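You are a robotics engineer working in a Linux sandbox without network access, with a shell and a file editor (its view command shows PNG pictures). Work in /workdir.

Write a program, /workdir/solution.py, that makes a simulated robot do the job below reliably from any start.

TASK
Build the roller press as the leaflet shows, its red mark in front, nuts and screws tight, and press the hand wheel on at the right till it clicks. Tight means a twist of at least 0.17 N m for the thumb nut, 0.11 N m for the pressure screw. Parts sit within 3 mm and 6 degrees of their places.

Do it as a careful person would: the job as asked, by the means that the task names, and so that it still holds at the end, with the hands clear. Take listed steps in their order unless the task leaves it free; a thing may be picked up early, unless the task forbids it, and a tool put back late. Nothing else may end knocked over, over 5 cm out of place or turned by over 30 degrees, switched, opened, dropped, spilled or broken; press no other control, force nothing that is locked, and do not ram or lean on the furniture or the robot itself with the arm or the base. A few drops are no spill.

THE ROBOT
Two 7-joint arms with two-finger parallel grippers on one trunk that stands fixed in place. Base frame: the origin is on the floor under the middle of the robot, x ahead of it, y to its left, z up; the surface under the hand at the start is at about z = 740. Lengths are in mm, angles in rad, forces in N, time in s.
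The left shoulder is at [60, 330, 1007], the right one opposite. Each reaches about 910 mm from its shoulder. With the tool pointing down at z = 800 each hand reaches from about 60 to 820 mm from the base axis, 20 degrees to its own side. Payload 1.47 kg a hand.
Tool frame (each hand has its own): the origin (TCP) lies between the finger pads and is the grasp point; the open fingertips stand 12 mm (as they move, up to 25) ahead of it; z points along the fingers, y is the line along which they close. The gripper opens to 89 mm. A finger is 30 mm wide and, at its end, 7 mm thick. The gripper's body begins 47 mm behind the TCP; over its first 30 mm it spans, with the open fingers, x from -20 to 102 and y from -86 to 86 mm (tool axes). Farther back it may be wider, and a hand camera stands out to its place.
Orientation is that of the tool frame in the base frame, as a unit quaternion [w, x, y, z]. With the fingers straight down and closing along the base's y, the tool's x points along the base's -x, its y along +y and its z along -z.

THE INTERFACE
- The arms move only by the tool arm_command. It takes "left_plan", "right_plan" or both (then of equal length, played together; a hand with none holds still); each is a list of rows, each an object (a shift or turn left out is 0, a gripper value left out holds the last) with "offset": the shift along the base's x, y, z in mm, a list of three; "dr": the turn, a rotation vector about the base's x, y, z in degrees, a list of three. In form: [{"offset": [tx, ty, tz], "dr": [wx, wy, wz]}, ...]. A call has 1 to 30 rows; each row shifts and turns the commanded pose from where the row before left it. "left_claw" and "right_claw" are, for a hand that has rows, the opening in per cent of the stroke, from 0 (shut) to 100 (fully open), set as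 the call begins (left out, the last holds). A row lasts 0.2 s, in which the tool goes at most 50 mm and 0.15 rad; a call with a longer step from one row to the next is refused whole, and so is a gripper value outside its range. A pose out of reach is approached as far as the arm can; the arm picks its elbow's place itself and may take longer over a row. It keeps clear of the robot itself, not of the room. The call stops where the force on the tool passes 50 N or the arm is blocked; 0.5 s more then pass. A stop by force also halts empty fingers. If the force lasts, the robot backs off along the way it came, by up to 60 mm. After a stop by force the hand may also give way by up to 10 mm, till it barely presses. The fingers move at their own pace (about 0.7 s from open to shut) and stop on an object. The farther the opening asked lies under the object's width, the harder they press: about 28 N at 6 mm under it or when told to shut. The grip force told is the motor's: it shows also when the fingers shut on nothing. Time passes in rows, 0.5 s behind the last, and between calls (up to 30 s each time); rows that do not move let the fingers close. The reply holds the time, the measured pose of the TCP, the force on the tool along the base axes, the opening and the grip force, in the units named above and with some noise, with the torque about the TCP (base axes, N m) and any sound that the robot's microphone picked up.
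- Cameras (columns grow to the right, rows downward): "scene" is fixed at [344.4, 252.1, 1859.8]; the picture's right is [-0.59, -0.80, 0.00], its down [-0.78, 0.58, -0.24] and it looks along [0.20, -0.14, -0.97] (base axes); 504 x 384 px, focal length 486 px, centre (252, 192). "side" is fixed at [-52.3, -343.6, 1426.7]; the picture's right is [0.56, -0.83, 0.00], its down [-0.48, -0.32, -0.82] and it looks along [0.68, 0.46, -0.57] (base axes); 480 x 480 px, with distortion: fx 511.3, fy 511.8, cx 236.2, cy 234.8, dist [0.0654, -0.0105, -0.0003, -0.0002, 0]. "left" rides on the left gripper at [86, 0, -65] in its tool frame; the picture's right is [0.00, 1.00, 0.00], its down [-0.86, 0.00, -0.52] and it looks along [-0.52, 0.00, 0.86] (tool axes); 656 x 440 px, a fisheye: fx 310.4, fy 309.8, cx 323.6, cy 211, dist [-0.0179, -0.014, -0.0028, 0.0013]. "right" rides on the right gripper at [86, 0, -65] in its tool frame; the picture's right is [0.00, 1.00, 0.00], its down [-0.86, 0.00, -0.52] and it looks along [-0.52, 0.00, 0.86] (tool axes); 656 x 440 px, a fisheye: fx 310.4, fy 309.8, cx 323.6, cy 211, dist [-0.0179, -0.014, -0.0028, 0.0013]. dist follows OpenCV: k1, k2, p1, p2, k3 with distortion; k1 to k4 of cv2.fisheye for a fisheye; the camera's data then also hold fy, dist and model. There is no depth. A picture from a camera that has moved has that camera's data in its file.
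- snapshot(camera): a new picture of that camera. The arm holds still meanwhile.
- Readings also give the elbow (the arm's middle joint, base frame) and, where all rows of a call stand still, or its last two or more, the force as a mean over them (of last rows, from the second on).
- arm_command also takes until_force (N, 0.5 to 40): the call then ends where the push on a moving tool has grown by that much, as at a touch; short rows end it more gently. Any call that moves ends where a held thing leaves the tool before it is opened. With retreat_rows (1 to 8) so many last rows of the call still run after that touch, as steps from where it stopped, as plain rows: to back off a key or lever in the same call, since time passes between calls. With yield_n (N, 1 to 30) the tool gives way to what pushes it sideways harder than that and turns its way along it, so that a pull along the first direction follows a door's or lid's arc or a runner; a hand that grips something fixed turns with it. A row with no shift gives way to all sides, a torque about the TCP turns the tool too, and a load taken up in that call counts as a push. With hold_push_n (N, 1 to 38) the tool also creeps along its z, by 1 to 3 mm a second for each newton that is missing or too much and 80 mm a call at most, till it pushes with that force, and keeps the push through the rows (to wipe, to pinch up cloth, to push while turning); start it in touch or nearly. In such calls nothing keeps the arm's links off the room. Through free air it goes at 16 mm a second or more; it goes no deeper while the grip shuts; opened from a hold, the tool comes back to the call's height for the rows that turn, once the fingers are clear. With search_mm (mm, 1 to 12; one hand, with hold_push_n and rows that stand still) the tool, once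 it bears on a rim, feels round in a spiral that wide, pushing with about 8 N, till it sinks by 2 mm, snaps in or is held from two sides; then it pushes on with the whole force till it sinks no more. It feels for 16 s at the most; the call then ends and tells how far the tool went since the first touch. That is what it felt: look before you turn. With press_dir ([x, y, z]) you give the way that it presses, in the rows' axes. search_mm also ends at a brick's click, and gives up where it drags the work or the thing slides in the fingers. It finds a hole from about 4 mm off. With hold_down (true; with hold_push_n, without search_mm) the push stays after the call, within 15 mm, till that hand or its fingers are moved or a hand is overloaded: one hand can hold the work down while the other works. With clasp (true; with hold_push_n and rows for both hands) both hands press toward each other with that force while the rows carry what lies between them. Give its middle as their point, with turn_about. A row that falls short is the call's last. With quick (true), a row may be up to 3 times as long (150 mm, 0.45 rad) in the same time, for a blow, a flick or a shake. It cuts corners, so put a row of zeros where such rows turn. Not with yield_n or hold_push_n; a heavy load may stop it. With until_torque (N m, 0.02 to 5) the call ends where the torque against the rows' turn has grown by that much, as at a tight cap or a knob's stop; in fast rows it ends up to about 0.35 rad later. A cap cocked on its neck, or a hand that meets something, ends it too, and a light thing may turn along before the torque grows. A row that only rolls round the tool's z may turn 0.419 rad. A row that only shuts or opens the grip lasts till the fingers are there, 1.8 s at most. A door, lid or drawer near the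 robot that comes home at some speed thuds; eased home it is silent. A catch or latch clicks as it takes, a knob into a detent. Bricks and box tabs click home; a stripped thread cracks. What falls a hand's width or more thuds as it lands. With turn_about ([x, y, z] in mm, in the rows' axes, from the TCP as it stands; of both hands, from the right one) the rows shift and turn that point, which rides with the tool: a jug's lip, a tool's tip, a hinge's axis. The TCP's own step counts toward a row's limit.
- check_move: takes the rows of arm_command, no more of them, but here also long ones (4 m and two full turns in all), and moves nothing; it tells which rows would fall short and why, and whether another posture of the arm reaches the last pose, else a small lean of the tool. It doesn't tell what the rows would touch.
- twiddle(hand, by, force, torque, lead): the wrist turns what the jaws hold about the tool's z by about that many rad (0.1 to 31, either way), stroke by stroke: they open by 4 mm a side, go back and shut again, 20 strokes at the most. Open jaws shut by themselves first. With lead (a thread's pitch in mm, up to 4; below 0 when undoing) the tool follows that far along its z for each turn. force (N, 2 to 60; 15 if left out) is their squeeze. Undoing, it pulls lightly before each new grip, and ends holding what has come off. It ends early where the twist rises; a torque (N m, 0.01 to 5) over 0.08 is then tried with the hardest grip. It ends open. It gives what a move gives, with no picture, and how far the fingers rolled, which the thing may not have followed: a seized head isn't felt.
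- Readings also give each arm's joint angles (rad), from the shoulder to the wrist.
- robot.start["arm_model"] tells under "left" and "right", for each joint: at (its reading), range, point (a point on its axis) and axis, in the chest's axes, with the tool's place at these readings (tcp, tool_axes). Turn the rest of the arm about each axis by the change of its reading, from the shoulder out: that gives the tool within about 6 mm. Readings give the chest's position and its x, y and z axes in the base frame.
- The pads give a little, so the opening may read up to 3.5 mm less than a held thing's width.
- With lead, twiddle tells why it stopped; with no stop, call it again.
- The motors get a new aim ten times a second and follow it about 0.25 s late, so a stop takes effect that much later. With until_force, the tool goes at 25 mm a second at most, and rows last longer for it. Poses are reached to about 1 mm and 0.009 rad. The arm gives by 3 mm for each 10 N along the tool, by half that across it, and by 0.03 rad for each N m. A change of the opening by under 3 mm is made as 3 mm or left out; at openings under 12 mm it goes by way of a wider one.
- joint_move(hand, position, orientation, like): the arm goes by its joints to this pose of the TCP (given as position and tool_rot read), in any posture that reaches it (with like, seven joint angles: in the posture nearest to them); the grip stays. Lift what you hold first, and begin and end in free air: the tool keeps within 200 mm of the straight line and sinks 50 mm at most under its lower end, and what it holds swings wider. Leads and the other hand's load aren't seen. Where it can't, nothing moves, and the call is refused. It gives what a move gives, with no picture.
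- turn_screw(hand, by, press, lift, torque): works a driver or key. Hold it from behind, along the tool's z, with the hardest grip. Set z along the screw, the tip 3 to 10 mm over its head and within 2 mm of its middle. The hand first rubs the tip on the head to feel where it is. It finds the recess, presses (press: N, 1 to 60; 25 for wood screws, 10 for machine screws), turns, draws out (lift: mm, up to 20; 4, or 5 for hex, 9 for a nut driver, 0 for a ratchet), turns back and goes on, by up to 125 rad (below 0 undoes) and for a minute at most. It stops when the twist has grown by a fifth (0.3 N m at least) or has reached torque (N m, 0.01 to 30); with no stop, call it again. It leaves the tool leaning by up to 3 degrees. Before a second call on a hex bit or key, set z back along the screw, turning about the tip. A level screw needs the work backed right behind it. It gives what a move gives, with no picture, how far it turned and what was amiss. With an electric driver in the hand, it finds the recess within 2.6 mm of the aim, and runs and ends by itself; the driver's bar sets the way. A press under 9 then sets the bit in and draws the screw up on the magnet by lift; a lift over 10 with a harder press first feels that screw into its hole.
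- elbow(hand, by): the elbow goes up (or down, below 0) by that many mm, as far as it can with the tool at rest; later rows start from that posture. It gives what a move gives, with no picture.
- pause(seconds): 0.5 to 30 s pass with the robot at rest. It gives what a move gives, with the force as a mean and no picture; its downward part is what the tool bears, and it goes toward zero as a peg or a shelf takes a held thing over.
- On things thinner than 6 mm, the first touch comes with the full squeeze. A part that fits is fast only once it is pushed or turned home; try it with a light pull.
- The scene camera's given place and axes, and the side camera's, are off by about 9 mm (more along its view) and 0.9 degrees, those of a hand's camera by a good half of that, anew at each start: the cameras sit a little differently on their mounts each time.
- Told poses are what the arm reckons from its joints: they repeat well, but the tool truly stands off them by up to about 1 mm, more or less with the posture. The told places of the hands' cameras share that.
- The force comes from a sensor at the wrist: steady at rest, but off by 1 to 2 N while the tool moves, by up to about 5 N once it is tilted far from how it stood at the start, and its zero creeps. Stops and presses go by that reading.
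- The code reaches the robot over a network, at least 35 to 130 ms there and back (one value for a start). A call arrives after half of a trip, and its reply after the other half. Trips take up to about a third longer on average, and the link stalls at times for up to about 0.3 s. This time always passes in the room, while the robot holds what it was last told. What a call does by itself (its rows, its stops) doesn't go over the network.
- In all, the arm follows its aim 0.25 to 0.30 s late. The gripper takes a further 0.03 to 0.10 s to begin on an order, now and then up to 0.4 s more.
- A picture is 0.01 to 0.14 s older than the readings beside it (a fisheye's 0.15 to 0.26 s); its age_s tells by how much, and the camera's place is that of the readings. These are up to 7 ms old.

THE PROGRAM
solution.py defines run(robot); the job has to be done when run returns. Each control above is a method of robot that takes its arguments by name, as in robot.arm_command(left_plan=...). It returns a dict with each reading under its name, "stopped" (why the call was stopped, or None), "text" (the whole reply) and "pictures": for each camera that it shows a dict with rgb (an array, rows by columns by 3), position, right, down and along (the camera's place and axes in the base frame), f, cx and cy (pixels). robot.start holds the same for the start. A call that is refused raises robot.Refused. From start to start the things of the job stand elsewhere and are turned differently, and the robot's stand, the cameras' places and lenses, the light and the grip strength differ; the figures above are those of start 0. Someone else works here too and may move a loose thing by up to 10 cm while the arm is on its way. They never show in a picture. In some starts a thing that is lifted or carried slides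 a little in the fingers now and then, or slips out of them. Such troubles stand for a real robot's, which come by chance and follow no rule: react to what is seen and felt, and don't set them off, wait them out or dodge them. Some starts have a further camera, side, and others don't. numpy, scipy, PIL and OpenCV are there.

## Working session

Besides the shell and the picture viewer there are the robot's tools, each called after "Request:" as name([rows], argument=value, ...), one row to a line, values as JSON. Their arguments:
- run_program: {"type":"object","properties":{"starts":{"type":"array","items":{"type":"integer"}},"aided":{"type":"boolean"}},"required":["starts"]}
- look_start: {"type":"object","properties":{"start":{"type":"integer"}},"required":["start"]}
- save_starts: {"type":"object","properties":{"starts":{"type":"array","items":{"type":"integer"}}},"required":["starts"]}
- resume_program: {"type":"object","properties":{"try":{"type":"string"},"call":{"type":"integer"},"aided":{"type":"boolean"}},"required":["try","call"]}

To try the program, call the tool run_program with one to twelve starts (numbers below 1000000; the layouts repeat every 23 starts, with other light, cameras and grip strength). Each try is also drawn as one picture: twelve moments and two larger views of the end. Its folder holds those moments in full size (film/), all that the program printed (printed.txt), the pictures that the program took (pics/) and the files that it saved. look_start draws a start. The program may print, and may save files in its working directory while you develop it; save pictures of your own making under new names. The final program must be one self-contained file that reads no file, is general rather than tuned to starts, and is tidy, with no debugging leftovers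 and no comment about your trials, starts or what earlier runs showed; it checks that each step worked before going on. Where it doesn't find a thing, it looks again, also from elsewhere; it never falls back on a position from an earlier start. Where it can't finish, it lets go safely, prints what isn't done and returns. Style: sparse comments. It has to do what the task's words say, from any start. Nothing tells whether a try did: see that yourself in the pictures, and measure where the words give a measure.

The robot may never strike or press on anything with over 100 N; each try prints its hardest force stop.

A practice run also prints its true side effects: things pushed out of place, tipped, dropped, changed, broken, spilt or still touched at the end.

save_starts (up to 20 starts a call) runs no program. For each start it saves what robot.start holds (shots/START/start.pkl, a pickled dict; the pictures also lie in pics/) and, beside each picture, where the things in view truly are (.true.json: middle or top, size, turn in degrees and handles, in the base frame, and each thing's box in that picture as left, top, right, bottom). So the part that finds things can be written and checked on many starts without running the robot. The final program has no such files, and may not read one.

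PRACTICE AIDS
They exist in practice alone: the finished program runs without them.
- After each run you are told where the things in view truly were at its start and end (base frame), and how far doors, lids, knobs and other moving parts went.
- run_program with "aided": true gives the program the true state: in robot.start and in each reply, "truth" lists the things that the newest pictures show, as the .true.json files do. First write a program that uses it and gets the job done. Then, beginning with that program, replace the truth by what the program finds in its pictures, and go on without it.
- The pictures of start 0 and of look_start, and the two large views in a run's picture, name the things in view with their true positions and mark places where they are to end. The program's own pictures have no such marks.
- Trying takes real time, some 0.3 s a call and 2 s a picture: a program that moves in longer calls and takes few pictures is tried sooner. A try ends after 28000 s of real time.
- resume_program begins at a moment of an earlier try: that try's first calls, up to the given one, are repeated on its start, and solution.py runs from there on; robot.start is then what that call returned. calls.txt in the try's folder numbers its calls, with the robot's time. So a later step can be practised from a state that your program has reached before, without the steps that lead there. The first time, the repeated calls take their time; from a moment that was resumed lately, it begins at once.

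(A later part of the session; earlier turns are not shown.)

View /workdir/a.png

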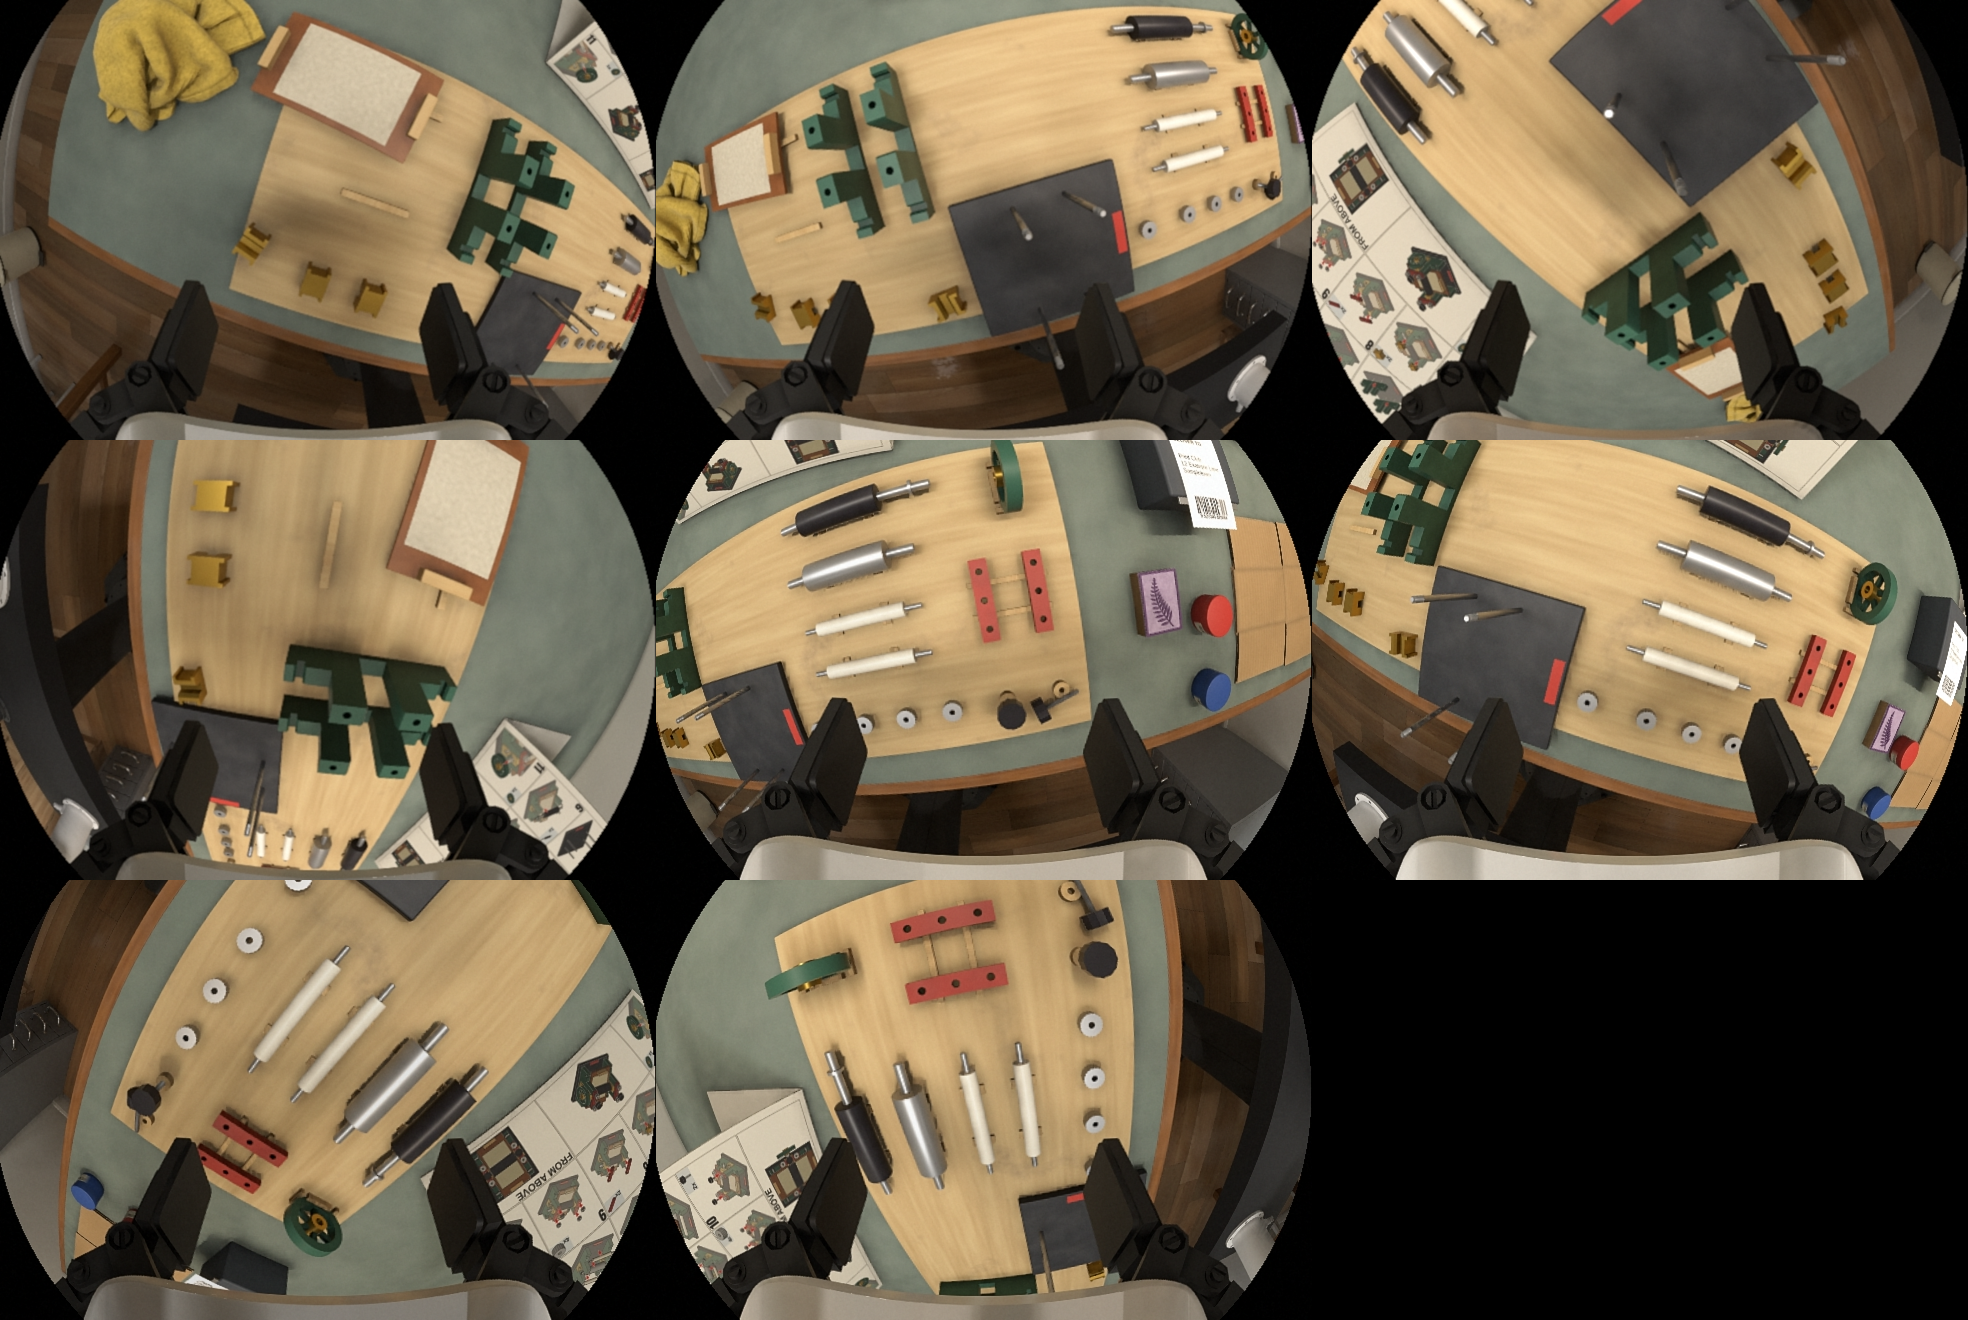

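Request:
run_program(starts=[5,6,19,0,8])

```text
start 5: the program ran to its end; ended at 52 s after 23 calls; force stops 0; side effects: none; picture: runs/010_start5/film.png
truly, at the start (base frame, mm): press base middle [601.0, 38.0, 809.0], turned 83.0 degrees; bed roller middle [697.0, -165.0, 762.0], turned -180.0 degrees; drive roller middle [762.0, -179.0, 762.0], turned 180.0 degrees; side cheek middle [690.0, 175.0, 792.0], turned -90.0 degrees; thin runner middle [638.0, -165.0, 754.0], turned -180.0 degrees; brass bearing middle [565.0, 201.0, 758.0], turned -159.0 degrees; brass bearing middle [523.0, 316.0, 758.0], turned -90.0 degrees; red bridge middle [630.0, -300.0, 757.0], turned -90.0 degrees; side cheek middle [690.0, 237.0, 792.0], turned -90.0 degrees; thin runner middle [588.0, -165.0, 754.0], turned -180.0 degrees; brass bearing middle [517.0, 443.0, 758.0], turned 7.0 degrees; brass bearing middle [523.0, 384.0, 758.0], turned -90.0 degrees; red bridge middle [630.0, -355.0, 757.0], turned -90.0 degrees; sliding bed middle [738.0, 401.0, 764.0], turned 93.0 degrees; thumb nut middle [520.0, -85.0, 753.0], turned -90.0 degrees; thumb nut middle [520.0, -138.0, 753.0], turned -90.0 degrees
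truly, at the end (base frame, mm): press base middle [601.0, 38.0, 809.0], turned 83.0 degrees; bed roller middle [697.0, -165.0, 762.0], turned -180.0 degrees; drive roller middle [762.0, -179.0, 762.0], turned 180.0 degrees; side cheek middle [690.0, 175.0, 792.0], turned -90.0 degrees; thin runner middle [638.0, -165.0, 754.0], turned -180.0 degrees; brass bearing middle [565.0, 201.0, 758.0], turned -159.0 degrees; brass bearing middle [523.0, 316.0, 758.0], turned -90.0 degrees; red bridge middle [630.0, -300.0, 757.0], turned -90.0 degrees; side cheek middle [690.0, 237.0, 792.0], turned -90.0 degrees; thin runner middle [588.0, -165.0, 754.0], turned -180.0 degrees; brass bearing middle [517.0, 443.0, 758.0], turned 7.0 degrees; brass bearing middle [523.0, 384.0, 758.0], turned -90.0 degrees; red bridge middle [630.0, -355.0, 757.0], turned -90.0 degrees; sliding bed middle [738.0, 401.0, 764.0], turned 93.0 degrees; thumb nut middle [520.0, -85.0, 753.0], turned -90.0 degrees; thumb nut middle [520.0, -138.0, 753.0], turned -90.0 degrees

start 6: the program ran to its end; ended at 49 s after 23 calls; force stops 0; side effects: none; picture: runs/010_start6/film.png
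truly, at the start (base frame, mm): press base middle [605.0, 130.0, 809.0], turned -90.0 degrees; bed roller middle [667.0, -75.0, 762.0], turned -180.0 degrees; drive roller middle [732.0, -88.0, 762.0], turned -180.0 degrees; side cheek middle [660.0, 265.0, 792.0], turned -90.0 degrees; thin runner middle [608.0, -75.0, 754.0], turned -180.0 degrees; brass bearing middle [785.0, 286.0, 756.0], turned -115.0 degrees; brass bearing middle [493.0, 406.0, 758.0], turned -90.0 degrees; red bridge middle [600.0, -210.0, 757.0], turned -90.0 degrees; side cheek middle [660.0, 327.0, 792.0], turned -90.0 degrees; thin runner middle [558.0, -75.0, 754.0], turned -180.0 degrees; brass bearing middle [465.0, 556.0, 758.0], turned -143.0 degrees; brass bearing middle [493.0, 474.0, 758.0], turned -90.0 degrees; red bridge middle [600.0, -265.0, 757.0], turned -90.0 degrees; sliding bed middle [632.0, 515.0, 762.0], turned 131.0 degrees; thumb nut middle [490.0, 5.0, 753.0], turned -90.0 degrees; thumb nut middle [490.0, -48.0, 753.0], turned -90.0 degrees
truly, at the end (base frame, mm): press base middle [605.0, 130.0, 809.0], turned -90.0 degrees; bed roller middle [667.0, -75.0, 762.0], turned -180.0 degrees; drive roller middle [732.0, -88.0, 762.0], turned -180.0 degrees; side cheek middle [660.0, 265.0, 792.0], turned -90.0 degrees; thin runner middle [608.0, -75.0, 754.0], turned -180.0 degrees; brass bearing middle [785.0, 286.0, 756.0], turned -115.0 degrees; brass bearing middle [493.0, 406.0, 758.0], turned -90.0 degrees; red bridge middle [600.0, -210.0, 757.0], turned -90.0 degrees; side cheek middle [660.0, 327.0, 792.0], turned -90.0 degrees; thin runner middle [558.0, -75.0, 754.0], turned -180.0 degrees; brass bearing middle [465.0, 556.0, 758.0], turned -143.0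 degrees; brass bearing middle [493.0, 474.0, 758.0], turned -90.0 degrees; red bridge middle [600.0, -265.0, 757.0], turned -90.0 degrees; sliding bed middle [632.0, 515.0, 762.0], turned 131.0 degrees; thumb nut middle [490.0, 5.0, 753.0], turned -90.0 degrees; thumb nut middle [490.0, -48.0, 753.0], turned -90.0 degrees

start 19: the program ran to its end; ended at 50 s after 23 calls; force stops 0; side effects: none; picture: runs/010_start19/film.png
truly, at the start (base frame, mm): press base middle [675.0, 177.0, 809.0], turned -91.0 degrees; bed roller middle [734.0, -29.0, 762.0], turned 179.0 degrees; drive roller middle [799.0, -43.0, 762.0], turned 179.0 degrees; side cheek middle [732.0, 311.0, 792.0], turned -91.0 degrees; thin runner middle [675.0, -28.0, 754.0], turned 179.0 degrees; brass bearing middle [524.0, 337.0, 758.0], turned 51.0 degrees; brass bearing middle [567.0, 455.0, 758.0], turned -91.0 degrees; red bridge middle [665.0, -163.0, 757.0], turned -91.0 degrees; side cheek middle [733.0, 373.0, 792.0], turned -91.0 degrees; thin runner middle [625.0, -27.0, 754.0], turned 179.0 degrees; brass bearing middle [613.0, 612.0, 758.0], turned 88.0 degrees; brass bearing middle [568.0, 523.0, 758.0], turned -91.0 degrees; red bridge middle [664.0, -218.0, 757.0], turned -91.0 degrees; sliding bed middle [778.0, 537.0, 764.0], turned 134.0 degrees; thumb nut middle [558.0, 54.0, 753.0], turned -91.0 degrees; thumb nut middle [557.0, 1.0, 753.0], turned -91.0 degrees
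truly, at the end (base frame, mm): press base middle [675.0, 177.0, 809.0], turned -91.0 degrees; bed roller middle [734.0, -29.0, 762.0], turned 179.0 degrees; drive roller middle [799.0, -43.0, 762.0], turned 179.0 degrees; side cheek middle [732.0, 311.0, 792.0], turned -91.0 degrees; thin runner middle [675.0, -28.0, 754.0], turned 179.0 degrees; brass bearing middle [524.0, 337.0, 758.0], turned 51.0 degrees; brass bearing middle [567.0, 455.0, 758.0], turned -91.0 degrees; red bridge middle [665.0, -163.0, 757.0], turned -91.0 degrees; side cheek middle [733.0, 373.0, 792.0], turned -91.0 degrees; thin runner middle [625.0, -27.0, 754.0], turned 179.0 degrees; brass bearing middle [613.0, 612.0, 758.0], turned 88.0 degrees; brass bearing middle [568.0, 523.0, 758.0], turned -91.0 degrees; red bridge middle [664.0, -218.0, 757.0], turned -91.0 degrees; sliding bed middle [778.0, 537.0, 764.0], turned 134.0 degrees; thumb nut middle [558.0, 54.0, 753.0], turned -91.0 degrees; thumb nut middle [557.0, 1.0, 753.0], turned -91.0 degrees

start 0: the program ran to its end; ended at 52 s after 23 calls; force stops 0; side effects: none; picture: runs/010_start0/film.png
truly, at the start (base frame, mm): press base middle [613.0, 176.0, 809.0], turned -91.0 degrees; bed roller middle [671.0, -30.0, 762.0], turned 179.0 degrees; drive roller middle [735.0, -45.0, 762.0], turned 179.0 degrees; side cheek middle [670.0, 310.0, 792.0], turned -91.0 degrees; thin runner middle [612.0, -29.0, 754.0], turned 179.0 degrees; brass bearing middle [530.0, 301.0, 758.0], turned 100.0 degrees; brass bearing middle [506.0, 454.0, 758.0], turned -91.0 degrees; red bridge middle [601.0, -164.0, 757.0], turned -91.0 degrees; side cheek middle [672.0, 372.0, 792.0], turned -91.0 degrees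; thin runner middle [562.0, -28.0, 754.0], turned 179.0 degrees; brass bearing middle [476.0, 364.0, 758.0], turned 106.0 degrees; brass bearing middle [508.0, 522.0, 758.0], turned -91.0 degrees; red bridge middle [600.0, -219.0, 757.0], turned -91.0 degrees; sliding bed middle [653.0, 538.0, 764.0], turned 101.0 degrees; thumb nut middle [495.0, 53.0, 753.0], turned -91.0 degrees; thumb nut middle [494.0, 0.0, 753.0], turned -91.0 degrees
truly, at the end (base frame, mm): press base middle [613.0, 176.0, 809.0], turned -91.0 degrees; bed roller middle [671.0, -30.0, 762.0], turned 179.0 degrees; drive roller middle [735.0, -45.0, 762.0], turned 179.0 degrees; side cheek middle [670.0, 310.0, 792.0], turned -91.0 degrees; thin runner middle [612.0, -29.0, 754.0], turned 179.0 degrees; brass bearing middle [530.0, 301.0, 758.0], turned 100.0 degrees; brass bearing middle [506.0, 454.0, 758.0], turned -91.0 degrees; red bridge middle [601.0, -164.0, 757.0], turned -91.0 degrees; side cheek middle [672.0, 372.0, 792.0], turned -91.0 degrees; thin runner middle [562.0, -28.0, 754.0], turned 179.0 degrees; brass bearing middle [476.0, 364.0, 758.0], turned 106.0 degrees; brass bearing middle [508.0, 522.0, 758.0], turned -91.0 degrees; red bridge middle [600.0, -219.0, 757.0], turned -91.0 degrees; sliding bed middle [653.0, 538.0, 764.0], turned 101.0 degrees; thumb nut middle [495.0, 53.0, 753.0], turned -91.0 degrees; thumb nut middle [494.0, 0.0, 753.0], turned -91.0 degrees

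start 8: the program ran to its end; ended at 49 s after 23 calls; force stops 0; side effects: none; picture: runs/010_start8/film.png
truly, at the start (base frame, mm): press base middle [605.0, 230.0, 809.0], turned -90.0 degrees; bed roller middle [667.0, 25.0, 762.0], turned -180.0 degrees; drive roller middle [732.0, 12.0, 762.0], turned -180.0 degrees; side cheek middle [660.0, 365.0, 792.0], turned -90.0 degrees; thin runner middle [608.0, 25.0, 754.0], turned -180.0 degrees; brass bearing middle [552.0, 613.0, 758.0], turned 110.0 degrees; brass bearing middle [493.0, 506.0, 758.0], turned -90.0 degrees; red bridge middle [600.0, -110.0, 757.0], turned -90.0 degrees; side cheek middle [660.0, 427.0, 792.0], turned -90.0 degrees; thin runner middle [558.0, 25.0, 754.0], turned -180.0 degrees; brass bearing middle [506.0, 355.0, 758.0], turned 26.0 degrees; brass bearing middle [493.0, 574.0, 758.0], turned -90.0 degrees; red bridge middle [600.0, -165.0, 757.0], turned -90.0 degrees; sliding bed middle [689.0, 565.0, 765.0], turned -36.0 degrees; thumb nut middle [490.0, 105.0, 753.0], turned -90.0 degrees; thumb nut middle [490.0, 52.0, 753.0], turned -90.0 degrees
truly, at the end (base frame, mm): press base middle [605.0, 230.0, 809.0], turned -90.0 degrees; bed roller middle [667.0, 25.0, 762.0], turned -180.0 degrees; drive roller middle [732.0, 12.0, 762.0], turned -180.0 degrees; side cheek middle [660.0, 365.0, 792.0], turned -90.0 degrees; thin runner middle [608.0, 25.0, 754.0], turned -180.0 degrees; brass bearing middle [552.0, 613.0, 758.0], turned 110.0 degrees; brass bearing middle [493.0, 506.0, 758.0], turned -90.0 degrees; red bridge middle [600.0, -110.0, 757.0], turned -90.0 degrees; side cheek middle [660.0, 427.0, 792.0], turned -90.0 degrees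; thin runner middle [558.0, 25.0, 754.0], turned -180.0 degrees; brass bearing middle [506.0, 355.0, 758.0], turned 26.0 degrees; brass bearing middle [493.0, 574.0, 758.0], turned -90.0 degrees; red bridge middle [600.0, -165.0, 757.0], turned -90.0 degrees; sliding bed middle [689.0, 565.0, 765.0], turned -36.0 degrees; thumb nut middle [490.0, 105.0, 753.0], turned -90.0 degrees; thumb nut middle [490.0, 52.0, 753.0], turned -90.0 degrees
```

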